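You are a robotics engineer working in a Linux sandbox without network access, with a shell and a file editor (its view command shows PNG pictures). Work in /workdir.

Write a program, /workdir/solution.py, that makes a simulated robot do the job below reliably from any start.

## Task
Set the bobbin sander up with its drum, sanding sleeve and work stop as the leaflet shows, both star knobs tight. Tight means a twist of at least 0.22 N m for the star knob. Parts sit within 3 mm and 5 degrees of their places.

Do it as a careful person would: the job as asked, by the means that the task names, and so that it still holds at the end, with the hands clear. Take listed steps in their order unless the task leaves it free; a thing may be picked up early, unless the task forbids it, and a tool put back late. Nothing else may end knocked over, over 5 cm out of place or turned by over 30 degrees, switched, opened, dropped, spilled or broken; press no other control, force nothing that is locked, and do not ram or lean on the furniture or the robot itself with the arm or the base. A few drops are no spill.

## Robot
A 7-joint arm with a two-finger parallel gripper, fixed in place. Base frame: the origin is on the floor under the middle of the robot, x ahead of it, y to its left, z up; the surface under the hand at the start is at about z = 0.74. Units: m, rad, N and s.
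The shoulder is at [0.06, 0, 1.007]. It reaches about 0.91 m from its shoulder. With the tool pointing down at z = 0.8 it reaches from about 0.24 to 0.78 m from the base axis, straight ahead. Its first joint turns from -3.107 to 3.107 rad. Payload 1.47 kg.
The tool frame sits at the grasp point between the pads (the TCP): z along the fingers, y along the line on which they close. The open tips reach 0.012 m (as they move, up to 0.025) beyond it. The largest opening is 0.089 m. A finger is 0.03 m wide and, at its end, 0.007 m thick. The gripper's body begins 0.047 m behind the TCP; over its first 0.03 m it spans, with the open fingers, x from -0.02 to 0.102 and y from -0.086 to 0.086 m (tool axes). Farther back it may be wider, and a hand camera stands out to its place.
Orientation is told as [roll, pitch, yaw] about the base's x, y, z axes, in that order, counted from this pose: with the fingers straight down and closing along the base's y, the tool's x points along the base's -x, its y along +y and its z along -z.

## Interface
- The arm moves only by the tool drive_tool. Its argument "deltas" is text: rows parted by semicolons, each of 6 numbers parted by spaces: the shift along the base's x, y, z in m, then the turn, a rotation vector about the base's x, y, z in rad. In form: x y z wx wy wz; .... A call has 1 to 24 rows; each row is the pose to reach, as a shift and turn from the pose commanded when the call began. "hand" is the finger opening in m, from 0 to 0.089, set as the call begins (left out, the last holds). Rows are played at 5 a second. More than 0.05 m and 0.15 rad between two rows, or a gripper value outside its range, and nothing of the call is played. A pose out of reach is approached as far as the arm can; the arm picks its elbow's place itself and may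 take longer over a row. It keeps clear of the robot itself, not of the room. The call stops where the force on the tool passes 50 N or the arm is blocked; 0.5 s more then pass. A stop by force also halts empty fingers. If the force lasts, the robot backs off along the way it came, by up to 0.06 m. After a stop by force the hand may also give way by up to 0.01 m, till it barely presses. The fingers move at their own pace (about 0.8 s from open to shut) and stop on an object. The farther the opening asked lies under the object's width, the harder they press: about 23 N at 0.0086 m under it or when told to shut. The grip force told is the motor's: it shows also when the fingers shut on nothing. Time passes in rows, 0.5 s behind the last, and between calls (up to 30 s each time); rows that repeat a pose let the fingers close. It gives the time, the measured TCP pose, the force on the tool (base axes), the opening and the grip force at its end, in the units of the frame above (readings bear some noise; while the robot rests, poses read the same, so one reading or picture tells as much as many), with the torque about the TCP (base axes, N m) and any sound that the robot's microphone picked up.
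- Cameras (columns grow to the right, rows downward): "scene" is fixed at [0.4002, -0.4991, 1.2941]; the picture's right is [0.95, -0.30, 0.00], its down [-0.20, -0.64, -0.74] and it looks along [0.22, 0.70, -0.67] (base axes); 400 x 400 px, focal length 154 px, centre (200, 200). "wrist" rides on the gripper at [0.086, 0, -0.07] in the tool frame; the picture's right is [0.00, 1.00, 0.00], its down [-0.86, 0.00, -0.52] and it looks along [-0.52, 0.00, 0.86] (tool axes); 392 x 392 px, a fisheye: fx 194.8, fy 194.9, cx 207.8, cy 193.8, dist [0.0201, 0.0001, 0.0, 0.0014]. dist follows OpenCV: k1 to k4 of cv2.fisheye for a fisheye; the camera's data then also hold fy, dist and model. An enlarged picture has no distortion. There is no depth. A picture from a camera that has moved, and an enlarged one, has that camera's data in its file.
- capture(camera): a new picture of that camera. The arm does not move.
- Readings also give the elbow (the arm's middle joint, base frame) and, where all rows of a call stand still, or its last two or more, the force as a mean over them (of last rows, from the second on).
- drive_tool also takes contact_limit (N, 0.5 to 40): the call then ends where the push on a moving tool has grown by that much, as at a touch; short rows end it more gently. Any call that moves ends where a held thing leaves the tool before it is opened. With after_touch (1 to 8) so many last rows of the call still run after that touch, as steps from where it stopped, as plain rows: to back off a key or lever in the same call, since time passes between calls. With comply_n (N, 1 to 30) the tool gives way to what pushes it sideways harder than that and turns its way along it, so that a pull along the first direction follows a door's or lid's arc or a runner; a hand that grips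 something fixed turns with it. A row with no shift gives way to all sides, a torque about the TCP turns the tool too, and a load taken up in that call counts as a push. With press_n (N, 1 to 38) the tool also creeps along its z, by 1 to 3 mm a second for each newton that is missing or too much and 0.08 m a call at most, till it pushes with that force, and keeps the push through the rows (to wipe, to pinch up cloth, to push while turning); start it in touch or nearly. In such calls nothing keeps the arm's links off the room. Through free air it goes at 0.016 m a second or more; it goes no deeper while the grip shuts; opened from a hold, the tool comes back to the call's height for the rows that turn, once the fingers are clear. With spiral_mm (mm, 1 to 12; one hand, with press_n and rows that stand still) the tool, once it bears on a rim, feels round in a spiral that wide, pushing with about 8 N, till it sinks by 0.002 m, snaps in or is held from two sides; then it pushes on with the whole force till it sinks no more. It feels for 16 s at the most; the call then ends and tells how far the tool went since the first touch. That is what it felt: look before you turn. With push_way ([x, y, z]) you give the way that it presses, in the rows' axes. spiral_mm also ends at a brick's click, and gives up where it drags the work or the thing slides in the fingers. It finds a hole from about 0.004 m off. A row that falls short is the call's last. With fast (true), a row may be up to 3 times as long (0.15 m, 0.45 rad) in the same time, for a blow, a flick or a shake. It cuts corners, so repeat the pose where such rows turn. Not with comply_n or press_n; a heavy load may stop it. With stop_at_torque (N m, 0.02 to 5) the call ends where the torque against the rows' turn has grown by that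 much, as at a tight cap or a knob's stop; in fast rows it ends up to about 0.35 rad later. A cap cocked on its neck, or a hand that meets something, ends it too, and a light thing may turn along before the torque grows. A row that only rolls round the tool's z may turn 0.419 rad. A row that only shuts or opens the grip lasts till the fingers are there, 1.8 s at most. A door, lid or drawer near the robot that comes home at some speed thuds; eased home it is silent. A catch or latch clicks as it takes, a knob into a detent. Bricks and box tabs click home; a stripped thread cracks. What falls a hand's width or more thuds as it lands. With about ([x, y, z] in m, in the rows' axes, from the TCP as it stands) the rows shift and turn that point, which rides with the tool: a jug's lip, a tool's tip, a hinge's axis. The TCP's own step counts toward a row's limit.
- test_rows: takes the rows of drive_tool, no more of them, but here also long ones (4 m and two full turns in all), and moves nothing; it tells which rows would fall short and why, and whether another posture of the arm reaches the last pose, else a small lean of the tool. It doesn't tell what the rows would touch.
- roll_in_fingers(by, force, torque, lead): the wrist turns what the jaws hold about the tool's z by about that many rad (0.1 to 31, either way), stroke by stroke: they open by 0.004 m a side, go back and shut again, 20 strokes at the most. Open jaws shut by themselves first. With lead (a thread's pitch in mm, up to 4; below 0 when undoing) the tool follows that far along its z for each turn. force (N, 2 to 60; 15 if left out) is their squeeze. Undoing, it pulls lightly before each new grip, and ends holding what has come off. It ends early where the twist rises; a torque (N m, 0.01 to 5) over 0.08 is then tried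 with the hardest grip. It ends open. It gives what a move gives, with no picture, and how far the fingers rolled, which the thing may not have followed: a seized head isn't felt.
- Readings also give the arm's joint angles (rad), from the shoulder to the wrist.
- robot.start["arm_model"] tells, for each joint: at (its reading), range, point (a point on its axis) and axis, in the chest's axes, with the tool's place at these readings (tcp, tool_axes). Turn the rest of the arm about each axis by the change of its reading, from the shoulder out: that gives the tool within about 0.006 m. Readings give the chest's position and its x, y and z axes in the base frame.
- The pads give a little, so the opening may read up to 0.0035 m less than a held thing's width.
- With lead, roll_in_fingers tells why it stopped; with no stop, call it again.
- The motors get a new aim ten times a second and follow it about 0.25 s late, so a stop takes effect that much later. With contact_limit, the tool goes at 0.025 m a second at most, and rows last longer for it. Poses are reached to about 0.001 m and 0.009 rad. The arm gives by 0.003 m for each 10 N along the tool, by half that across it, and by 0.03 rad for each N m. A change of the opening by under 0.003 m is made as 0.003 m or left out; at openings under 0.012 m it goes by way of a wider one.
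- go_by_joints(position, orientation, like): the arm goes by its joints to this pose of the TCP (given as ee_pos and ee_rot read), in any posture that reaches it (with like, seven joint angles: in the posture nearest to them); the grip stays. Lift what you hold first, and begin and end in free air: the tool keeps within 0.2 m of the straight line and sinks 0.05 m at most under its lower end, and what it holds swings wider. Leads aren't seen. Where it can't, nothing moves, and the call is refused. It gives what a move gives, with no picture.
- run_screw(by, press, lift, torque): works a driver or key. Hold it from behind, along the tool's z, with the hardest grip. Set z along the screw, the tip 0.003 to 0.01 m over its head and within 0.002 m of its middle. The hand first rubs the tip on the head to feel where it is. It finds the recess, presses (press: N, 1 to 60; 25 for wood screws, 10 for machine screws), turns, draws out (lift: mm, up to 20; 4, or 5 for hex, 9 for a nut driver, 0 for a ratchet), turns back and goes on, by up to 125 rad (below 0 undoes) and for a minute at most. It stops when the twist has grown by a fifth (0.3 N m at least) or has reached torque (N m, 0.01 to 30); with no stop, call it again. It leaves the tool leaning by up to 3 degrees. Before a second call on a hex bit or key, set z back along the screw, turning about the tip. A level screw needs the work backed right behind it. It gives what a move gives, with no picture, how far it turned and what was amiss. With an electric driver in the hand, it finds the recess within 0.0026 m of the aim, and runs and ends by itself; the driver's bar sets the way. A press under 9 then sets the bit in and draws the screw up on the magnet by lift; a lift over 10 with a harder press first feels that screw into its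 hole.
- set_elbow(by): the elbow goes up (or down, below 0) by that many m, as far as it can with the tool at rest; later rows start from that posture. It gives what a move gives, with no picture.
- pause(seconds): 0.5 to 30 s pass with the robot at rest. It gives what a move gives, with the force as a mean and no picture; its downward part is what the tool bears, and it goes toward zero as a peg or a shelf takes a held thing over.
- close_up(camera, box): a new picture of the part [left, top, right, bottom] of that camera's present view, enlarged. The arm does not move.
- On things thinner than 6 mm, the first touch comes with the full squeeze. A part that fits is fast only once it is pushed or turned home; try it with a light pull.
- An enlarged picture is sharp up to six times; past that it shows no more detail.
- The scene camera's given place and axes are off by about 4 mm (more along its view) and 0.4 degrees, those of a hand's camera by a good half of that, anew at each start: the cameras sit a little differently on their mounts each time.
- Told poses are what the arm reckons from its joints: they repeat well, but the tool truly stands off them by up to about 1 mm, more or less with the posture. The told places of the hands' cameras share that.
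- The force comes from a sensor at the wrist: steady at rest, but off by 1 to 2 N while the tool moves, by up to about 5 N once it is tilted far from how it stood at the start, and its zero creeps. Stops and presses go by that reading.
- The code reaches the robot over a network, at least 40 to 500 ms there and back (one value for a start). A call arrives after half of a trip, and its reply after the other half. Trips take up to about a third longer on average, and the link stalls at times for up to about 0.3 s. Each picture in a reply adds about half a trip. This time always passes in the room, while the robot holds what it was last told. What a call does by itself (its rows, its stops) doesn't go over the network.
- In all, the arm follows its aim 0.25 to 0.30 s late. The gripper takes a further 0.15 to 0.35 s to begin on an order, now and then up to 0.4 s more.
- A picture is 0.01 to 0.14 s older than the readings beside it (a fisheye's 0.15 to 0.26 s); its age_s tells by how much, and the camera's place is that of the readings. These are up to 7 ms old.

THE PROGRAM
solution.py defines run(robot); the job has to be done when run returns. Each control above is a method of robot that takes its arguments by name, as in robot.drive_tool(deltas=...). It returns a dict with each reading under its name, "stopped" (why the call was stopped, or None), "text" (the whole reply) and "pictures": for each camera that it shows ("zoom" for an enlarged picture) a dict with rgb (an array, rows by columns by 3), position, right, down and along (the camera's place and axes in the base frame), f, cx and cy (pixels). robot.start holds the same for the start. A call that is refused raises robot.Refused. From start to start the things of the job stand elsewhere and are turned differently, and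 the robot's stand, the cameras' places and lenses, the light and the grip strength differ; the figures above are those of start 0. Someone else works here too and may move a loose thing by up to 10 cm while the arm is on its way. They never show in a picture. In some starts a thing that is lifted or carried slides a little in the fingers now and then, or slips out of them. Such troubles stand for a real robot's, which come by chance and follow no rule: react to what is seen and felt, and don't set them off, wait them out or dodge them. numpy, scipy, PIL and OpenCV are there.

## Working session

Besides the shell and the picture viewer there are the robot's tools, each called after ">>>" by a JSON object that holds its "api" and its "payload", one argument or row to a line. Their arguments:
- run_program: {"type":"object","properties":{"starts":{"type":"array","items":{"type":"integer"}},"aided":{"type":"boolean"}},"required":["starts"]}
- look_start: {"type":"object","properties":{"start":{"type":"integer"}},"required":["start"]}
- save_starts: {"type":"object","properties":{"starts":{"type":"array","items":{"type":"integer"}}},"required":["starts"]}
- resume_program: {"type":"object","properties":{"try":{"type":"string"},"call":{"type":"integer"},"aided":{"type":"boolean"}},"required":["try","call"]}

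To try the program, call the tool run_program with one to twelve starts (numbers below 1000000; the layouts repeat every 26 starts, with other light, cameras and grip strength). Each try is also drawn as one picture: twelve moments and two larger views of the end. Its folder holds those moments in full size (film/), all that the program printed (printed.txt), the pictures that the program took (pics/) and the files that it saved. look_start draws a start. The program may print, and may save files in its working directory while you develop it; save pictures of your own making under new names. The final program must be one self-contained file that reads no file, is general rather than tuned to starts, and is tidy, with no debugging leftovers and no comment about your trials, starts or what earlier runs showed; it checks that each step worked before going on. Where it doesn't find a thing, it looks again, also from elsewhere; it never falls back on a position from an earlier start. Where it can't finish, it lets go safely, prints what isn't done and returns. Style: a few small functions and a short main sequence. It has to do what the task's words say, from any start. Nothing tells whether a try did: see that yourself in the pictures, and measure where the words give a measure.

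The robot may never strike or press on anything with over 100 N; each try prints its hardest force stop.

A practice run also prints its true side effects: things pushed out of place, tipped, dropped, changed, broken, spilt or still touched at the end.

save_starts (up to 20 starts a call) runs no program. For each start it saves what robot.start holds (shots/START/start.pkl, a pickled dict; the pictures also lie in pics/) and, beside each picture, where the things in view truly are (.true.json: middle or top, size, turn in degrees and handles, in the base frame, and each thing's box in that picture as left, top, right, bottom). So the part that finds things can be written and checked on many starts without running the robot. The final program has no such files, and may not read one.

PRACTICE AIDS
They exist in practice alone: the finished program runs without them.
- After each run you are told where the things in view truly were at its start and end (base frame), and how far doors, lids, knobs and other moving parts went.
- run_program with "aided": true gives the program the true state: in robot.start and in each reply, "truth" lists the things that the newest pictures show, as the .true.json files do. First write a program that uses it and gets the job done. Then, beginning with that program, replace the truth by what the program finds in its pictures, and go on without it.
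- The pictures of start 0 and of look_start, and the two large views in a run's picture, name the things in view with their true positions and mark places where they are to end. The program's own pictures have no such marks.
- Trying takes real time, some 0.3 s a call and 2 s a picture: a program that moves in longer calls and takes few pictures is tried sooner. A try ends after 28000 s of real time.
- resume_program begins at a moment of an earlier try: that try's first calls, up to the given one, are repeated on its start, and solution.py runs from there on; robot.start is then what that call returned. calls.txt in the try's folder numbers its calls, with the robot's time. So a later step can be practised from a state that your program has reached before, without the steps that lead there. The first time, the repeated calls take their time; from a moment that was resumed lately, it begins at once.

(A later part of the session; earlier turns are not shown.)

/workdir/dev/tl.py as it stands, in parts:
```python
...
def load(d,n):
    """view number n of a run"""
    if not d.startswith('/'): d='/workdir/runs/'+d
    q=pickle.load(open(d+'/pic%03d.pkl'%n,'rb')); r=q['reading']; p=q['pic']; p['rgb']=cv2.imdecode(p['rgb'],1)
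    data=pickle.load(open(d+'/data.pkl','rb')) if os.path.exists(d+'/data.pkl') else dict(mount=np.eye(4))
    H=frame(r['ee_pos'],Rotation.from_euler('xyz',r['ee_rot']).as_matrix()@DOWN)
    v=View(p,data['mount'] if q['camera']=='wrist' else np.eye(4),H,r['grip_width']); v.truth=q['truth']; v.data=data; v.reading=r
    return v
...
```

```bash
cd /workdir; grep -n "#15[0-9] " runs/015_start2/log.txt | cut -c1-900; echo; grep -v "spot\|NOTE" runs/015_start2/log.txt | sed 's/ F=.* J=/ J=/' | grep "J=" | awk 'NR%3==0' | cut -c1-200 | head -50; python3 -c "
import pickle;d=pickle.load(open('shots/2/start.pkl','rb'));
import numpy as np;np.set_printoptions(precision=4,suppress=True)
print(d['arm_model'])"
```

```text
222:  #150 pause {'seconds': 0.5} t=237.1 p=[0.6045, 0.01, 0.8396] r=[0.0, 0.003, -2.794] F=[-0.3, 0.7, -1.4] T=[-0.09, -0.06, 0.0] w=0.0476 g=28.5 J=[0.3, 1.0, -0.7, 1.0, -2.5, -1.3, 2.5] mean force: [-0.26, 0.54, -1.69]
223:  #151 capture
225:  #152 drive {'hand': 0.0566, 'n': 6} t=239.8 p=[0.6045, 0.01, 0.8396] r=[0.0, 0.003, -2.794] F=[-0.2, 0.4, -0.2] T=[-0.05, -0.03, -0.01] w=0.0572 g=0.0 J=[0.3, 1.0, -0.7, 1.0, -2.5, -1.3, 2.5] mean force: [-0.24, 0.58, -0.5]
226:  #153 drive {'n': 1} t=240.8 p=[0.6036, 0.0092, 0.8658] r=[0.002, 0.006, -2.794] F=[-0.5, 0.1, -1.4] T=[-0.02, -0.05, -0.01] w=0.0572 g=0.1 J=[0.3, 1.0, -0.7, 1.0, -2.5, -1.3, 2.5] 
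227:  #154 drive {'hand': 0.089, 'n': 6} t=242.8 p=[0.6058, 0.0105, 0.9305] r=[0.002, -0.004, -3.121] F=[0.0, 0.2, -0.7] T=[-0.03, 0.02, 0.01] w=0.0888 g=0.0 J=[0.2, 1.1, -0.8, 0.7, -2.4, -1.6, 2.9] 
228:  #155 pause {'seconds': 0.5} t=244.0 p=[0.6058, 0.0105, 0.9304] r=[0.002, -0.004, -3.121] F=[0.2, 0.2, -0.7] T=[-0.03, 0.04, 0.0] w=0.0888 g=0.1 J=[0.2, 1.1, -0.8, 0.7, -2.4, -1.6, 2.9] mean force: [0.08, 0.18, -0.66]
229:  #156 capture
230:  #157 close_up
235:  #158 drive {'hand': 0.089, 'n': 20} t=246.6 p=[0.614, -0.0463, 0.9236] r=[-0.005, 0.012, 3.065] F=[-0.2, 0.2, -0.5] T=[-0.01, -0.03, 0.0] w=0.0888 g=0.0 J=[0.0, 1.2, -0.8, 0.4, -2.4, -1.7, 3.0] out of reach, approached as far as the arm can: row 5 (row 5: joint 6 at its end (1 is at the shoulder); short by 0.008 m and 0.017 rad)
236:  #159 drive_tool REFUSED row 1 steps farther than a row can; nothing moved

  #3 pause {'seconds': 0.5} t=5.6 p=[0.4544, 0.1441, 1.0997] r=[0.002, 0.349, -2.789] J=[-0.4, -0.6, 0.5, 2.2, 0.4, 1.1, -0.3] mean force: [0.01, -0.06, -0.48]
  #7 pause {'seconds': 0.5} t=11.2 p=[0.6015, 0.0131, 0.9565] r=[0.0, 0.696, -3.117] J=[-0.6, -0.1, 0.7, 2.5, 0.2, 0.0, -0.2] mean force: [-0.15, 0.18, -0.18]
  #11 pause {'seconds': 0.5} t=16.8 p=[0.6011, 0.0127, 0.9556] r=[-0.004, 0.007, -2.121] J=[-0.5, 0.3, 0.6, 1.8, -0.2, 1.1, -0.9] mean force: [-0.23, 0.07, -0.17]
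  #15 pause {'seconds': 0.5} t=21.9 p=[0.6013, 0.0142, 0.956] r=[0.003, 0.0, -1.114] J=[-0.6, 0.3, 0.8, 1.8, -0.2, 1.2, -1.8] mean force: [0.2, 0.14, -0.46]
  #19 pause {'seconds': 0.5} t=28.7 p=[0.6016, 0.0134, 0.9564] r=[0.0, -0.003, -3.119] J=[-0.4, 0.3, 0.5, 1.8, -0.1, 1.1, 0.1] mean force: [0.0, 0.21, -0.41]
  #23 pause {'seconds': 0.5} t=35.5 p=[0.6008, 0.0132, 0.9557] r=[0.002, -0.002, 1.166] J=[-0.2, 0.3, 0.3, 1.8, -0.1, 1.1, 2.0] mean force: [-0.06, 0.15, -0.12]
  #27 pause {'seconds': 0.5} t=40.6 p=[0.6015, 0.0132, 0.9559] r=[-0.003, 0.0, 2.166] J=[-0.3, 0.3, 0.3, 1.8, -0.1, 1.1, 1.1] mean force: [-0.23, 0.12, -0.18]
  #31 pause {'seconds': 0.5} t=46.5 p=[0.4658, -0.2165, 1.06] r=[0.005, 0.452, 2.654] J=[-0.5, -0.4, 0.0, 2.3, 0.0, 0.8, -0.0] mean force: [-0.02, 0.09, -0.31]
  #35 pause {'seconds': 0.5} t=51.4 p=[0.5201, 0.0087, 1.0604] r=[0.002, 0.452, -3.124] J=[-0.2, -0.4, 0.2, 2.3, 0.1, 0.8, -0.1] mean force: [0.05, -0.19, -0.19]
  #39 pause {'seconds': 0.5} t=56.2 p=[0.4689, 0.2105, 1.0598] r=[-0.007, 0.445, -2.669] J=[0.1, -0.4, 0.4, 2.3, 0.2, 0.8, -0.2] mean force: [0.14, 0.21, -0.47]
  #43 pause {'seconds': 0.5} t=71.2 p=[0.4885, 0.2188, 0.8784] r=[0.001, 0.707, -2.62] J=[0.9, 0.0, -0.6, 2.7, -0.4, -0.3, 0.2] mean force: [-0.16, 0.24, -0.4]
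  #48 pause {'seconds': 0.5} t=81.7 p=[0.4862, 0.2179, 0.7835] r=[0.005, 0.696, -2.607] J=[0.9, 0.4, -0.6, 2.7, -0.4, -0.7, 0.4] mean force: [0.05, 0.01, -0.34]
  #53 drive {'n': 3} t=87.4 p=[0.4872, 0.218, 0.7984] r=[0.0, 0.703, -2.62] J=[0.9, 0.4, -0.6, 2.7, -0.4, -0.6, 0.4] 
  #56 pause {'seconds': 0.5} t=96.4 p=[0.6024, 0.0099, 0.8954] r=[0.002, 0.703, 3.142] J=[0.2, 0.1, -0.2, 2.5, -0.1, -0.2, 0.1] mean force: [-0.13, 0.28, -1.46]
  #61 pause {'seconds': 0.5} t=100.6 p=[0.602, 0.0082, 0.8972] r=[-0.003, 0.695, 3.136] J=[0.2, 0.1, -0.2, 2.5, -0.1, -0.2, 0.1] mean force: [-0.14, 0.2, -1.4]
  #66 drive {'contact_limit': 4, 'n': 11} t=109.1 p=[0.6016, 0.0093, 0.7908] r=[-0.003, 0.695, 3.138] J=[0.1, 0.5, -0.1, 2.5, -0.1, -0.5, 0.1] 
  #70 drive {'hand': 0.0622, 'n': 6} t=114.2 p=[0.6016, 0.0093, 0.7905] r=[-0.003, 0.695, 3.138] J=[0.1, 0.5, -0.1, 2.5, -0.1, -0.5, 0.1] mean force: [-0.02, 0.35, -0.42]
  #73 pause {'seconds': 0.5} t=119.8 p=[0.6049, 0.0092, 0.9296] r=[0.002, 0.002, -3.126] J=[-0.1, 0.3, 0.1, 1.8, -0.0, 1.1, 0.0] mean force: [-0.25, 0.06, -0.51]
  #78 drive {'hand': 0.089, 'n': 1} t=127.8 p=[0.5564, 0.3034, 0.877] r=[0.002, 0.794, -2.618] J=[0.9, 0.3, -0.4, 2.4, -0.3, -0.4, 0.3] 
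  #83 drive {'hand': 0.034, 'n': 6} t=134.7 p=[0.5564, 0.303, 0.8771] r=[0.002, 0.794, -2.618] J=[0.9, 0.3, -0.4, 2.4, -0.3, -0.4, 0.3] mean force: [-0.29, 0.57, -0.51]
  #86 pause {'seconds': 0.5} t=141.3 p=[0.5582, 0.3014, 0.7933] r=[-0.003, 0.801, -2.623] J=[0.9, 0.6, -0.4, 2.3, -0.3, -0.6, 0.4] mean force: [-0.22, 0.44, -0.53]
  #91 drive {'n': 3} t=147.0 p=[0.557, 0.3025, 0.8066] r=[-0.003, 0.801, -2.615] J=[0.9, 0.6, -0.4, 2.4, -0.3, -0.6, 0.4] 
  #94 pause {'seconds': 0.5} t=156.0 p=[0.5862, 0.0432, 0.9045] r=[0.002, 0.801, -2.794] J=[0.5, 0.2, -0.7, 2.4, -1.3, -0.6, 0.9] mean force: [-0.18, 0.21, -0.76]
  #99 pause {'seconds': 0.5} t=164.1 p=[0.5851, 0.0431, 0.8052] r=[0.009, 0.807, -2.788] J=[0.5, 0.6, -0.7, 2.4, -0.8, -0.8, 0.6] mean force: [-0.24, 0.42, -0.51]
  #105 drive {'hand': 0.0258, 'n': 6} t=170.6 p=[0.5866, 0.0423, 0.7938] r=[0.002, 0.805, -2.789] J=[0.5, 0.7, -0.7, 2.4, -0.8, -0.9, 0.6] mean force: [0.05, 0.18, -0.26]
  #108 pause {'seconds': 0.5} t=177.1 p=[0.6048, 0.0098, 0.9291] r=[-0.007, -0.002, -3.129] J=[0.3, 1.1, -1.0, 0.7, -2.3, -1.6, 2.8] mean force: [-0.4, -0.01, -0.24]
  #113 pause {'seconds': 0.5} t=185.9 p=[0.4922, -0.3516, 0.8737] r=[0.0, 0.002, 2.618] J=[-0.4, 1.2, -1.1, 0.8, -2.2, -1.5, 2.6] mean force: [-0.06, 0.28, -0.57]
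  #118 pause {'seconds': 0.5} t=194.0 p=[0.4929, -0.3523, 0.8242] r=[0.0, 0.002, 2.618] J=[-0.4, 1.2, -1.0, 0.9, -2.2, -1.4, 2.6] mean force: [-0.09, 0.46, -0.34]
  #123 drive {'hand': 0.039, 'n': 6} t=200.1 p=[0.4923, -0.3532, 0.8244] r=[0.0, 0.004, 2.62] J=[-0.4, 1.2, -1.0, 0.9, -2.2, -1.4, 2.6] mean force: [0.2, 0.36, 0.9]
  #126 drive {'n': 12} t=209.8 p=[0.6037, 0.0087, 0.9574] r=[0.002, 0.004, -2.794] J=[0.1, 1.1, -0.7, 0.5, -2.5, -1.7, 2.6] 
  #131 pause {'seconds': 0.5} t=214.3 p=[0.6029, 0.0094, 0.9566] r=[0.002, 0.002, -2.794] J=[0.1, 1.1, -0.7, 0.5, -2.5, -1.7, 2.6] mean force: [0.07, 0.46, -2.25]
  #136 pause {'seconds': 0.5} t=218.8 p=[0.6042, 0.0095, 0.958] r=[-0.003, 0.011, -2.786] J=[0.1, 1.1, -0.7, 0.5, -2.5, -1.7, 2.6] mean force: [-0.27, 0.35, -2.28]
  #143 drive {'contact_limit': 4, 'n': 1} t=223.9 p=[0.6041, 0.0098, 0.9577] r=[0.002, 0.007, -2.794] J=[0.1, 1.1, -0.7, 0.5, -2.5, -1.7, 2.6] 
  #146 drive {'n': 2} t=230.1 p=[0.6066, 0.0098, 0.8909] r=[-0.004, -0.002, -2.796] J=[0.2, 1.0, -0.7, 0.8, -2.5, -1.4, 2.6] 
  #149 drive {'contact_limit': 4, 'n': 6} t=235.8 p=[0.6044, 0.0099, 0.8396] r=[0.0, 0.003, -2.794] J=[0.3, 1.0, -0.7, 1.0, -2.5, -1.3, 2.5] stopped in row 6: CONTACT
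  #153 drive {'n': 1} t=240.8 p=[0.6036, 0.0092, 0.8658] r=[0.002, 0.006, -2.794] J=[0.3, 1.0, -0.7, 1.0, -2.5, -1.3, 2.5] 
  #158 drive {'hand': 0.089, 'n': 20} t=246.6 p=[0.614, -0.0463, 0.9236] r=[-0.005, 0.012, 3.065] J=[0.0, 1.2, -0.8, 0.4, -2.4, -1.7, 3.0] out of reach, approached as far as the arm can: row 5 (row 5:
  #163 pause {'seconds': 0.5} t=250.9 p=[0.614, -0.0459, 0.9237] r=[-0.005, 0.012, 3.067] J=[0.0, 1.2, -0.8, 0.4, -2.4, -1.7, 3.0] mean force: [-0.19, 0.29, -0.49]
  #169 drive {'hand': 0.089, 'n': 20} t=257.9 p=[0.6141, -0.0544, 0.9218] r=[0.002, 0.014, 3.049] J=[0.0, 1.2, -0.9, 0.4, -2.3, -1.7, 2.9] out of reach, approached as far as the arm can: row 6 (row 6:
  #175 drive {'hand': 0.089, 'n': 6} t=263.2 p=[0.6047, 0.0098, 0.9295] r=[0.002, 0.002, -3.122] J=[0.3, 1.1, -0.9, 0.7, -2.4, -1.6, 2.8] 
  #181 pause {'seconds': 0.5} t=269.4 p=[0.6128, -0.0452, 0.9226] r=[0.002, 0.005, 3.068] J=[0.1, 1.2, -0.9, 0.4, -2.3, -1.7, 2.9] mean force: [-0.27, 0.49, -0.43]
  #186 drive {'hand': 0.089, 'n': 6} t=274.4 p=[0.6048, 0.0095, 0.9287] r=[0.0, 0.002, -3.128] J=[0.3, 1.1, -1.0, 0.7, -2.3, -1.6, 2.8] 
  #192 pause {'seconds': 0.5} t=280.7 p=[0.6144, -0.0468, 0.924] r=[0.0, 0.016, 3.058] J=[0.1, 1.2, -1.0, 0.5, -2.3, -1.7, 2.9] mean force: [-0.3, 0.19, -0.36]
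  #197 drive {'hand': 0.089, 'n': 6} t=285.9 p=[0.6046, 0.0098, 0.9297] r=[0.002, 0.0, -3.126] J=[0.3, 1.1, -1.0, 0.7, -2.3, -1.6, 2.8] 
  #202 drive {'hand': 0.089, 'n': 20} t=291.7 p=[0.6133, -0.0464, 0.9225] r=[-0.005, 0.007, 3.067] J=[0.0, 1.2, -0.9, 0.4, -2.3, -1.7, 2.9] out of reach, approached as far as the arm can: row 5 (row 5
  #208 drive {'hand': 0.089, 'n': 6} t=297.1 p=[0.6043, 0.0104, 0.9293] r=[0.005, 0.002, -3.128] J=[0.3, 1.1, -1.0, 0.7, -2.3, -1.6, 2.8] 
  #213 drive {'hand': 0.089, 'n': 20} t=303.1 p=[0.6131, -0.0449, 0.9224] r=[0.002, 0.005, 3.061] J=[0.1, 1.2, -0.9, 0.4, -2.3, -1.7, 2.9] out of reach, approached as far as the arm can: row 5 (row 5:
  #219 drive {'hand': 0.089, 'n': 6} t=308.5 p=[0.6052, 0.0094, 0.9291] r=[-0.004, -0.002, -3.122] J=[0.3, 1.1, -0.9, 0.7, -2.3, -1.6, 2.8] 
  #225 pause {'seconds': 0.5} t=314.9 p=[0.6133, -0.0538, 0.9196] r=[0.005, 0.009, 3.054] J=[0.1, 1.2, -0.9, 0.5, -2.3, -1.6, 2.9] mean force: [-0.24, 0.11, -0.57]
  #230 pause {'seconds': 0.5} t=319.9 p=[0.6048, 0.0094, 0.9297] r=[-0.005, -0.005, -3.124] J=[0.3, 1.1, -0.9, 0.7, -2.3, -1.6, 2.8] mean force: [-0.31, -0.05, -0.73]
{'at': [0.75224, 0.03526, 0.02845, 1.74341, -0.00122, 1.36502, -2.36021], 'range': [[-3.05433, 3.05433], [-2.02458, 2.05949], [-3.05433, 3.05433], [-0.05236, 3.15905], [-3.05433, 3.05433], [-1.65806, 3.10669], [-3.05433, 3.05433]], 'point': [[0.06, 0.0, 0.0], [0.06, 0.0, 0.0], [0.0675, 0.007, 0.2928], [0.1048, 0.044, 0.291], [0.3543, 0.291, 0.2961], [0.3543, 0.291, 0.2961], [0.4081, 0.3444, 0.199]], 'axis': [[0.0, 0.0, 1.0], [-0.6833, 0.7302, 0.0], [0.0257, 0.0241, 0.9994], [-0.7037, 0.7105, 0.001], [0.6951, 0.6887, -0.2064], [-0.7039, 0.7103, -0.0001], [-0.0014, -0.0016, -1.0]], 'slides': [False, False, False, False, False, False, False], 'tcp':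 [0.4079, 0.3442, 0.0492], 'tool_axes': [[-1.0, 0.0006, 0.0014], [0.0006, 1.0, -0.0016], [-0.0014, -0.0016, -1.0]]}
```

```bash
cd /workdir; for r in 015_start1 015_start4; do echo == $r; dev/sm $r | grep -v "line_up\|held\|NOTE" | cut -c1-150 | grep -v "stopped in row" ; done
```

```text
== 015_start1
STEP lower washer
    left -0.5 try 0 [ 0.   0.5 -1.7]
    lowered washer @62 [0.4917 0.4344 0.7713] q=0.00 tilt=[ 0.1 -0. ] | [0.492, 0.435, 0.771] tilt 0 yaw -39.0 err=[-0.3 -0.6  0.3]
    check washer @68 [0.4913 0.434  0.7512] q=0.65 tilt=[1.1 1.3] off=[-0.6 -0.3 -1.6] rot=[-0.1  1.7 -0. ] | [0.492, 0.435, 0.753] tilt 0 yaw -38.0 e
    colour 1.0
STEP throat ring
    left 0.4 try 0 [-0.4  0.6 -1.2]
    left 3.3 try 0 [-0.3  0.8 -1. ]
    lowered throat ring @100 [0.4923 0.4338 0.7691] q=0.00 tilt=[ 0.1 -0.2] | [0.492, 0.435, 0.768] tilt 1 yaw -59.0 err=[ 0.3 -1.2  1.1]
    check throat ring @107 [0.4917 0.4341 0.763 ] q=0.88 tilt=[0.1 0.2] off=[-0.2 -0.2  1.3] rot=[-0.   0.2  0. ] | [0.491, 0.435, 0.762] tilt 0 yaw -
    colour 0.94
STEP rubber drum
    left 0.7 try 0 [-0.4  0.6 -2.3]
    lowered rubber drum @134 [0.4915 0.4341 0.8003] q=0.00 tilt=[-0.1  0.1] | [0.492, 0.435, 0.801] tilt 0 yaw -51.0 err=[-0.5 -0.9 -0.7]
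    check rubber drum @141 [0.4924 0.4342 0.8013] q=0.90 tilt=[-0.  -0.1] off=[ 0.1 -0.3  0.9] rot=[ 0.  -0.1 -0. ] | [0.492, 0.435, 0.801] tilt 0 yaw
    colour 0.57
STEP sanding sleeve
    left 45.1 try 0 [-0.7  0.2 -0.8]
    left 0.1 try 0 [ 0.  -0.2 -0.5]
    lowered sanding sleeve @169 [0.4916 0.4338 0.7999] q=0.00 tilt=[0.  0.2] | [0.492, 0.435, 0.801] tilt 0 yaw -175.0 err=[-0.4 -1.2 -1.1]
    check sanding sleeve @175 [0.4915 0.4337 0.8003] q=0.95 tilt=[-0.5 -0.5] off=[-0.5 -0.4 -0.7] rot=[ 0.  -0.7  0. ] | [0.492, 0.435, 0.801] tilt 0 
    colour 0.85
STEP upper washer
    left -0.4 try 0 [ 0.1  0.2 -0.8]
    lowered washer @205 [0.492  0.4336 0.8535] q=0.00 tilt=[-0.3  0.3] | [0.491, 0.435, 0.852] tilt 1 yaw -70.0 err=[ 1.  -1.4  1.5]
    check washer @211 [0.4917 0.4338 0.8503] q=0.87 tilt=[-0.6 -0.6] off=[-0.5 -0.4  1.6] rot=[-0.  -0.8 -0. ] | [0.491, 0.434, 0.849] tilt 0 yaw -69.
    colour 1.0
STEP spindle's star knob
TROUBLE the star knob slipped out of the fingers
    check star knob @237 [0.4916 0.4346 0.8641] q=0.15 tilt=[ 0.2 -0.3] off=[ 0.   0.2 -1.2] rot=[ 0.4 -0.2 28.7] | [0.541, 0.194, 0.753] tilt 0 yaw 1
    colour 0.07
    left 1.3 try 0 [ 0.1  0.6 -0.2]
    lowered star knob @265 [0.4922 0.4346 0.8735] q=0.00 tilt=[ 0.1 -0.1] | [0.491, 0.435, 0.873] tilt 0 yaw 105.0 err=[ 1.2 -0.4  0.5]
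    check star knob @271 [0.4919 0.4344 0.874 ] q=0.81 tilt=[ 0.  -0.2] off=[ 0.3 -0.1  8.7] rot=[ 0.1 -0.1 -0.9] | [0.491, 0.435, 0.873] tilt 0 yaw 1
    colour 0.98
  #311 roll_ {'by': 3.1416, 'torque': 0.4, 'lead': 1.25} t=638.1 p=[0.4916, 0.4344, 0.8892] r=[-0.002, -0.002, -1.077] w=0.06 g=0.1 fingers rolled: 0.
  #312 roll_ {'by': 3.1416, 'torque': 0.4, 'lead': 1.25} t=650.6 p=[0.4917, 0.4343, 0.8889] r=[-0.002, -0.002, -1.068] w=0.06 g=0.2 fingers rolled: 0.
    strokes 12
    check star knob @317 [0.4916 0.4339 0.8656] q=0.65 tilt=[0.2 1.2] off=[-0.4 -0.3  0.3] rot=[ -0.9   0.8 -26.1] | [0.491, 0.435, 0.865] tilt 0 yaw 
    colour 1.0
STEP work stop
TROUBLE the work stop needs another hold
    check work stop @346 [0.421  0.5049 0.7789] q=0.07 tilt=[ 0.1 -0.2] off=[-0.5 -0.4  2. ] rot=[ 0.2 -0.  -0.3] | [0.67, 0.25, 0.751] tilt 0 yaw -64
    colour 0.0
    left 0.4 try 0 [-0.2  0.2 -1.8]
    lowered work stop @369 [0.4211 0.5049 0.777 ] q=0.00 tilt=[0. 0.] | [0.421, 0.506, 0.777] tilt 0 yaw -45.0 err=[ 0.1 -1.1 -0. ]
    check work stop @375 [0.4201 0.504  0.7749] q=0.94 tilt=[-0.5 -0.1] off=[-1.8  0.2 -2.1] rot=[-0.3 -0.4 -0. ] | [0.421, 0.506, 0.777] tilt 0 yaw -
    colour 0.99
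STEP stud's star knob
    left 1.7 try 0 [-0.3 -0.4 -0.1]
    lowered star knob @398 [0.3947 0.4785 0.81  ] q=0.00 tilt=[ 0. -0.] | [0.394, 0.479, 0.809] tilt 0 yaw 64.0 err=[ 0.7 -0.5  1. ]
    check star knob @404 [0.3945 0.4784 0.8092] q=0.71 tilt=[-0.1 -1.5] off=[0.2 0.2 7.9] rot=[ 0.9 -1.3 18. ] | [0.394, 0.479, 0.809] tilt 0 yaw 64.0
    colour 0.94
  #445 roll_ {'by': 3.1416, 'torque': 0.4, 'lead': 1.25} t=1022.3 p=[0.3942, 0.4786, 0.8245] r=[0.0, 0.004, 0.046] w=0.0536 g=0.1 fingers rolled: 0.19
  #446 roll_ {'by': 3.1416, 'torque': 0.4, 'lead': 1.25} t=1035.2 p=[0.3941, 0.4786, 0.8245] r=[0.0, 0.004, 0.0] w=0.0536 g=0.0 fingers rolled: 0.017 
    strokes 12
    check star knob @452 [0.3945 0.4787 0.8022] q=0.74 tilt=[-0.5 -1.3] off=[0.4 0.1 0.8] rot=[ 0.4 -1.3 14. ] | [0.394, 0.479, 0.801] tilt 0 yaw 59.0
    colour 0.93
== 015_start4
STEP lower washer
    left 76.8 try 0 [-0.2  0.1 -1. ]
    left 26.4 try 0 [-0.5  0.7 -1. ]
    left 0.1 try 0 [-0.2  0.5 -0.7]
    lowered washer @66 [ 0.5551 -0.0412  0.7717] q=0.00 tilt=[ 0.3 -0.1] | [0.555, -0.04, 0.772] tilt 1 yaw -144.0 err=[ 0.1 -1.2 -0.3]
    check washer @73 [ 0.5545 -0.0412  0.7508] q=0.63 tilt=[1.7 0.5] off=[-0.8 -0.2 -1.2] rot=[-0.5  1.7 -0. ] | [0.555, -0.04, 0.753] tilt 0 yaw -139
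    colour 1.0
STEP throat ring
    left 0.1 try 0 [ 0.2  0.4 -0.4]
    left 2.4 try 0 [-0.2  0.3  0.7]
    lowered throat ring @109 [ 0.5551 -0.0409  0.7674] q=0.00 tilt=[-0.1  0. ] | [0.555, -0.04, 0.767] tilt 0 yaw -130.0 err=[ 0.1 -0.9  0.4]
    check throat ring @116 [ 0.5561 -0.0412  0.7631] q=0.91 tilt=[0.3 0.3] off=[-0.3 -0.2  1.1] rot=[-0.3  0.3  0. ] | [0.555, -0.04, 0.762] tilt 0 ya
    colour 0.94
STEP rubber drum
TROUBLE the rubber drum slipped out of the fingers
    check rubber drum @148 [ 0.5569 -0.0411  0.801 ] q=0.25 tilt=[-2.6  1. ] off=[ 0.4 -0.1  0.1] rot=[-1.  -2.6  0. ] | [0.487, -0.25, 0.785] tilt 0 
    colour 0.05
    left 54.0 try 0 [-0.4  0.4 -1.6]
    left 2.2 try 0 [-0.3  0.5 -2.4]
    lowered rubber drum @176 [ 0.5556 -0.0405  0.8022] q=0.00 tilt=[ 0.2 -0.3] | [0.556, -0.04, 0.803] tilt 0 yaw -97.0 err=[-0.4 -0.5 -0.8]
    check rubber drum @182 [ 0.5562 -0.0414  0.8015] q=0.87 tilt=[-0.1  0.1] off=[ 0.  -0.4  0.6] rot=[-0.1 -0.1  0. ] | [0.555, -0.04, 0.801] tilt 0 
    colour 0.57
STEP sanding sleeve
    left 1.2 try 0 [0.  0.5 0.8]
    lowered sanding sleeve @206 [ 0.5565 -0.0414  0.8012] q=0.00 tilt=[-0.2 -0. ] | [0.556, -0.04, 0.801] tilt 0 yaw 8.0 err=[ 0.5 -1.4  0.2]
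    check sanding sleeve @212 [ 0.5562 -0.041   0.8002] q=0.95 tilt=[-0.5  0.2] off=[-0.  -0.2 -0.8] rot=[-0.2 -0.5  0. ] | [0.556, -0.04, 0.801] tilt
    colour 0.71
STEP upper washer
    left 0.1 try 0 [-0.1  0.  -0.2]
    lowered washer @239 [ 0.5558 -0.0402  0.8542] q=0.00 tilt=[-0.1 -0.2] | [0.556, -0.04, 0.853] tilt 1 yaw -140.0 err=[-0.2 -0.2  1.2]
    check washer @245 [ 0.5571 -0.041   0.8508] q=0.72 tilt=[ 1.5 -1.3] off=[ 1.  -0.1  2.2] rot=[ 1.3  1.5 -0. ] | [0.555, -0.04, 0.849] tilt 0 yaw -
    colour 0.95
STEP spindle's star knob
    left 1.6 try 0 [0.6 0.4 0.2]
    lowered star knob @274 [ 0.5565 -0.0406  0.874 ] q=0.00 tilt=[0.1 0.1] | [0.555, -0.04, 0.873] tilt 0 yaw -180.0 err=[ 1.5 -0.6  1. ]
    check star knob @280 [ 0.5565 -0.0408  0.8737] q=0.84 tilt=[-0.  -0.3] off=[0.3 0.5 8.5] rot=[ 0.3 -0.  -0.3] | [0.555, -0.04, 0.873] tilt 0 yaw -
    colour 1.0
  #320 roll_ {'by': 3.1416, 'torque': 0.4, 'lead': 1.25} t=591.7 p=[0.5551, -0.0412, 0.8894] r=[-0.003, 0.003, -1.779] w=0.0608 g=0.0 fingers rolled: 
  #321 roll_ {'by': 3.1416, 'torque': 0.4, 'lead': 1.25} t=604.6 p=[0.5551, -0.0411, 0.8894] r=[-0.003, 0.002, -1.78] w=0.0589 g=0.0 fingers rolled: 0
    strokes 12
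    check star knob @326 [ 0.5562 -0.0408  0.8662] q=0.65 tilt=[0.3 0.8] off=[0.1 0.4 0.5] rot=[ -0.8   0.1 -31.7] | [0.555, -0.04, 0.865] tilt 0 yaw 
    colour 1.0
STEP work stop
    left 0.5 try 0 [0.5 0.2 0.8]
    lowered work stop @362 [0.5548 0.06   0.7775] q=0.00 tilt=[-0.1  0.3] | [0.555, 0.061, 0.777] tilt 0 yaw 90.0 err=[-0.2 -1.   0.5]
    check work stop @369 [0.5538 0.0594 0.776 ] q=0.94 tilt=[-0.5  0.1] off=[-2.6  0.1 -1.8] rot=[-0.1 -0.5  0.3] | [0.555, 0.061, 0.777] tilt 0 yaw 9
    colour 1.0
STEP stud's star knob
TROUBLE the stud's star knob needs another hold
    check star knob @397 [0.5188 0.0588 0.8034] q=0.18 tilt=[0.1 0.2] off=[ 0.  -0.4  0.9] rot=[ -0.2   0.1 -29.7] | [0.555, -0.04, 0.865] tilt 0 yaw 
    colour 0.0
    left 1.4 try 0 [0.2 0.  0.6]
    lowered star knob @427 [0.5187 0.0598 0.81  ] q=0.00 tilt=[-0.1  0.2] | [0.517, 0.06, 0.809] tilt 0 yaw -120.0 err=[ 1.7 -0.2  1. ]
    check star knob @433 [0.5183 0.0592 0.8093] q=0.68 tilt=[-0.7  1.3] off=[-0.2 -0.1  6.5] rot=[-1.3 -0.7  1.4] | [0.517, 0.06, 0.809] tilt 0 yaw -1
    colour 0.96
  #471 roll_ {'by': 3.1416, 'torque': 0.4, 'lead': 1.25} t=961.0 p=[0.5177, 0.06, 0.8249] r=[-0.005, -0.004, -2.482] w=0.0595 g=0.1 fingers rolled: 2.
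  #472 roll_ {'by': 3.1416, 'torque': 0.4, 'lead': 1.25} t=973.6 p=[0.5179, 0.0602, 0.8248] r=[-0.002, -0.003, -2.508] w=0.0592 g=0.1 fingers rolled: 
    strokes 11
    check star knob @477 [0.5184 0.0594 0.8021] q=0.69 tilt=[-0.8 -0.7] off=[-0.1  0.2 -0.3] rot=[ 0.7 -0.7 -6. ] | [0.517, 0.06, 0.801] tilt 0 yaw -1
    colour 0.94
```

```bash
cd /workdir; python3 - <<'E'
import re,glob,numpy as np
for f in sorted(glob.glob('runs/01[45]*/log.txt')+glob.glob('runs/00[89]*/log.txt')):
    J=np.array([eval(m) for m in re.findall(r'J=(\[[^]]*\])',open(f).read())])
    if len(J): print(f, len(J), J.min(0), J.max(0))
E
```

```text
runs/008_start0/log.txt 59 [-0.3 -0.6 -2.3  1.9 -0.1 -0.4 -2.1] [2.  1.7 0.6 2.6 2.3 1.9 2. ]
runs/008_start1/log.txt 50 [-0.4 -0.6 -0.7  1.4 -0.8 -0.4 -1.9] [1.6 0.8 1.2 2.3 1.1 1.4 2.2]
runs/009_start0/log.txt 289 [-3.  -1.2 -0.   0.9 -0.1 -0.7 -3.1] [0.3 0.8 2.4 2.6 2.4 1.5 2. ]
runs/009_start1/log.txt 133 [-0.4 -0.6 -0.3  0.7 -0.8 -0.4 -1.9] [1.4 1.1 1.2 2.3 1.  1.4 2.2]
runs/014_start1/log.txt 224 [-2.  -0.6 -0.4  1.2 -1.  -0.7 -1.6] [1.1 1.  2.8 2.8 1.4 1.5 2.2]
runs/014_start2/log.txt 113 [-1.1 -1.2 -2.6  0.5 -0.2 -1.7 -3. ] [3.  0.6 1.6 2.8 2.7 1.2 2. ]
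runs/014_start3/log.txt 215 [-2.6 -0.7 -0.   1.5 -2.6 -0.2 -1.9] [0.1 1.7 2.6 2.9 0.4 2.2 3. ]
runs/014_start4/log.txt 114 [-0.4 -0.6 -1.7  1.8 -0.1 -0.1 -2.8] [1.7 0.8 0.5 2.6 2.8 1.3 2. ]
runs/015_start1/log.txt 340 [-0.6 -0.6 -0.9  0.6 -2.5 -0.5 -2.2] [2.2 1.2 1.4 2.5 0.6 1.5 2.2]
runs/015_start2/log.txt 162 [-0.6 -0.6 -1.1  0.4 -2.6 -1.7 -1.8] [0.9 1.2 0.8 2.8 0.4 1.2 3. ]
runs/015_start3/log.txt 152 [-3.  -1.1 -0.   1.3 -0.4 -0.6 -2.4] [0.1 0.3 3.1 2.8 2.7 1.4 2.1]
runs/015_start4/log.txt 352 [-2.5 -0.9 -3.1  1.2 -2.6 -1.4 -2.9] [3.  0.9 1.7 2.7 2.9 1.5 2.7]
```

```bash
cd /workdir; cat > /tmp/jt.py <<'E'
import re,sys,numpy as np
for r in sys.argv[1:]:
    print('==',r); last=None
    for l in open(f'runs/{r}/log.txt'):
        if l.startswith(('STEP','TROUBLE')): print(l.strip()[:80]); continue
        m=re.search(r'#(\d+) (\w+).* p=(\[[^]]*\]) r=(\[[^]]*\]).*J=(\[[^]]*\])(.*)',l)
        if not m: continue
        J=np.array(eval(m[5])); p=np.array(eval(m[3])); rr=eval(m[4])
        b=np.arctan2(p[1],p[0]-0.06); fac=(rr[2]+np.pi-b+np.pi)%(2*np.pi)-np.pi
        if (last is None or np.abs(J-last)[:6].max()>0.5 or 'reach' in m[6]):
            print(f' #{m[1]} {m[2]} r={np.hypot(p[1],p[0]-0.06):.2f} b={b:.2f} z={p[2]:.2f} f={fac:.2f} l={rr[1]:.2f}',J, 'SHORT' if 'reach' in m[6] else ''); last=J
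E
python3 /tmp/jt.py 015_start4 015_start3
```

```text
== 015_start4
 #1 go_by r=0.42 b=0.35 z=1.10 f=0.00 l=0.35 [-0.3 -0.6  0.5  2.2  0.4  1.1 -0.3] 
 #5 drive r=0.50 b=-0.08 z=0.96 f=-0.00 l=0.70 [-0.4 -0.2  0.4  2.6  0.5  0.  -0.4] 
 #10 drive r=0.50 b=-0.08 z=0.96 f=1.00 l=0.00 [-0.4  0.1  0.3  2.  -0.   1.1 -1. ] 
 #36 drive r=0.46 b=0.43 z=1.06 f=-0.00 l=0.45 [ 0.2 -0.4  0.2  2.3  0.1  0.8 -0.1] 
STEP lower washer
 #40 drive r=0.51 b=0.49 z=0.88 f=0.03 l=0.69 [ 0.8  0.1 -0.1  2.3  2.  -0.1 -1.9] 
 #45 drive r=0.51 b=0.49 z=0.78 f=0.04 l=0.70 [ 1.1  0.4 -0.5  2.2  2.6  0.2 -2.4] 
 #52 drive r=0.42 b=-0.02 z=0.81 f=0.08 l=0.70 [ 1.4  0.3 -1.3  2.6  2.5  0.3 -2.3] 
 #53 drive r=0.49 b=-0.08 z=0.90 f=0.08 l=0.70 [ 2.4 -0.  -2.3  2.4  1.7 -0.1 -1.6] 
 #62 drive r=0.49 b=-0.08 z=0.87 f=0.09 l=0.70 [ 2.9 -0.1 -2.8  2.3  2.5 -0.1 -2.5] 
 #69 drive r=0.50 b=-0.08 z=0.93 f=-0.00 l=0.00 [ 2.6 -0.8 -2.2  1.2  2.5 -1.4 -2.7] 
STEP throat ring
 #74 drive r=0.60 b=0.35 z=0.88 f=0.01 l=0.80 [ 2.8 -0.5 -2.2  2.2  1.1 -0.5 -1.2] 
 #87 drive r=0.51 b=-0.10 z=0.91 f=0.15 l=0.80 [ 1.6 -0.3 -1.5  2.6  0.7 -0.4 -0.9] 
 #107 drive r=0.50 b=-0.16 z=0.79 f=0.13 l=0.83 [ 1.9 -0.9 -2.   2.6  0.4 -0.8 -1. ] 
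 #112 drive r=0.50 b=-0.08 z=0.93 f=-0.00 l=-0.00 [-0.4  0.1  0.3  2.  -0.   1.   0. ] 
STEP rubber drum
TROUBLE the rubber drum slipped out of the fingers
STEP sanding sleeve
STEP upper washer
 #213 drive r=0.57 b=0.44 z=0.89 f=-0.05 l=0.56 [ 0.1  0.2  0.3  2.3 -0.4  0.1  0.4] 
 #214 drive r=0.58 b=0.58 z=0.88 f=-0.06 l=0.70 [ 0.8  0.3 -0.4  2.3 -0.9 -0.2  0.9] 
 #242 drive r=0.50 b=-0.08 z=0.93 f=0.00 l=0.00 [-1.3  0.5  1.4  2.  -0.5  1.1  0.4] 
STEP spindle's star knob
 #246 drive r=0.43 b=-0.72 z=0.88 f=-0.24 l=0.00 [-2.4  0.3  1.7  2.3 -0.4  0.9  0.6] 
 #253 drive r=0.41 b=-0.81 z=0.78 f=-0.36 l=0.00 [-1.9  0.4  1.1  2.4 -0.7  0.6  0.8] 
 #262 drive r=0.50 b=-0.08 z=0.91 f=0.09 l=0.00 [-1.3  0.5  1.3  2.  -0.6  1.1  0.3] 
 #284 roll_ r=0.50 b=-0.08 z=0.90 f=-1.57 l=-0.00 [-0.7  0.2  0.7  2.  -0.2  0.9  1.7] 
 #290 roll_ r=0.50 b=-0.08 z=0.90 f=-1.57 l=0.00 [-0.2  0.2  0.1  2.  -0.   0.9  1.6] 
STEP work stop
 #327 drive r=0.65 b=-0.40 z=0.88 f=-0.95 l=0.70 [ 0.2  0.6 -0.5  1.7 -0.6  0.6  1.6] 
 #342 drive r=0.56 b=-0.11 z=0.92 f=-0.48 l=0.69 [ 0.4  0.1 -0.5  2.2 -1.   0.3  1.4] 
 #343 drive r=0.50 b=0.12 z=0.84 f=-0.12 l=0.70 [ 0.2  0.2 -0.1  2.3 -2.5  0.   2.6] 
 #365 drive r=0.50 b=0.12 z=0.93 f=-0.00 l=0.00 [0.1 0.1 0.  2.  0.  1.  0. ] 
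STEP stud's star knob
 #371 drive r=0.73 b=-0.76 z=0.88 f=-0.15 l=0.35 [-0.5  0.8 -0.3  1.3  0.3  0.7  0. ] 
TROUBLE the stud's star knob needs another hold
 #392 drive r=0.55 b=-0.26 z=0.88 f=0.02 l=0.15 [-0.1  0.3 -0.1  2.   0.   0.7 -0.1] 
 #399 drive r=0.66 b=-0.75 z=0.87 f=0.05 l=0.01 [-0.6  0.8 -0.3  1.2  0.2  1.2 -0.1] 
 #413 drive r=0.46 b=-0.39 z=0.81 f=-0.02 l=-0.00 [-0.2  0.2 -0.2  2.3  0.1  0.7 -0. ] 
== 015_start3
 #1 go_by r=0.42 b=0.35 z=1.10 f=-0.00 l=0.35 [-0.3 -0.6  0.5  2.2  0.4  1.1 -0.3] 
 #4 drive r=0.54 b=0.02 z=0.96 f=0.00 l=0.70 [-0.6 -0.1  0.6  2.5  0.2  0.  -0.1] 
 #8 drive r=0.54 b=0.02 z=0.96 f=1.00 l=0.00 [-0.5  0.3  0.5  1.8 -0.2  1.1 -0.9] 
 #27 drive r=0.46 b=-0.49 z=1.06 f=0.01 l=0.45 [-0.5 -0.4 -0.   2.3 -0.   0.8 -0. ] 
 #35 drive r=0.46 b=0.48 z=1.06 f=0.01 l=0.45 [ 0.1 -0.4  0.3  2.3  0.2  0.8 -0.2] 
STEP lower washer
 #39 drive r=0.44 b=0.52 z=0.88 f=-0.52 l=0.70 [-0.6 -0.5  1.3  2.8 -0.1 -0.   0.9] 
 #45 drive r=0.43 b=0.52 z=0.78 f=-0.52 l=0.70 [-1.2 -0.7  2.   2.8 -0.1 -0.4  1.1] 
 #52 drive r=0.46 b=0.08 z=0.80 f=-0.08 l=0.70 [-2.3 -0.3  2.4  2.8 -0.2 -0.6  0.4] 
 #53 drive r=0.54 b=0.02 z=0.90 f=-0.02 l=0.70 [-2.9 -0.1  3.   2.5  0.2 -0.2 -0.2] 
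 #67 drive r=0.54 b=0.02 z=0.87 f=-0.01 l=0.70 [-2.7 -0.2  2.7  2.5 -0.4 -0.2  0.4] 
 #68 drive r=0.54 b=0.02 z=0.93 f=-0.00 l=-0.00 [-2.5 -0.3  2.5  1.8  0.2  1.1 -0.2] 
STEP throat ring
 #73 drive r=0.54 b=0.49 z=0.88 f=0.04 l=0.81 [-2.  -0.2  2.6  2.2  2.5  0.1 -2.4] 
 #86 drive r=0.45 b=0.04 z=0.82 f=0.05 l=0.80 [-1.7 -0.3  1.8  2.5  2.6  0.3 -2.3] 
 #87 drive r=0.54 b=-0.05 z=0.91 f=0.05 l=0.80 [-1.9 -0.3  2.   2.3  2.   0.1 -1.8] 
 #107 drive r=0.55 b=0.02 z=0.93 f=-0.01 l=0.00 [-2.1 -0.7  1.9  1.8  0.7  1.2 -0.4] 
STEP rubber drum
 #112 drive r=0.73 b=-0.32 z=0.88 f=-0.02 l=0.35 [-2.8 -1.1  2.1  1.3  1.1  1.  -0.5] 
 #125 drive r=0.58 b=-0.05 z=0.97 f=-0.03 l=0.35 [-2.  -0.6  1.7  1.9  0.8  0.9 -0.5] 
STEP sanding sleeve
STEP upper washer
TROUBLE the hand cannot get at the washer
TROUBLE the hand cannot get at the washer
TROUBLE the hand cannot get at the washer
TROUBLE the hand cannot get at the washer
TROUBLE the hand cannot get at the washer
TROUBLE the hand cannot get at the washer
TROUBLE the hand cannot get at the washer
TROUBLE the hand cannot get at the washer
TROUBLE the hand cannot get at the washer
```

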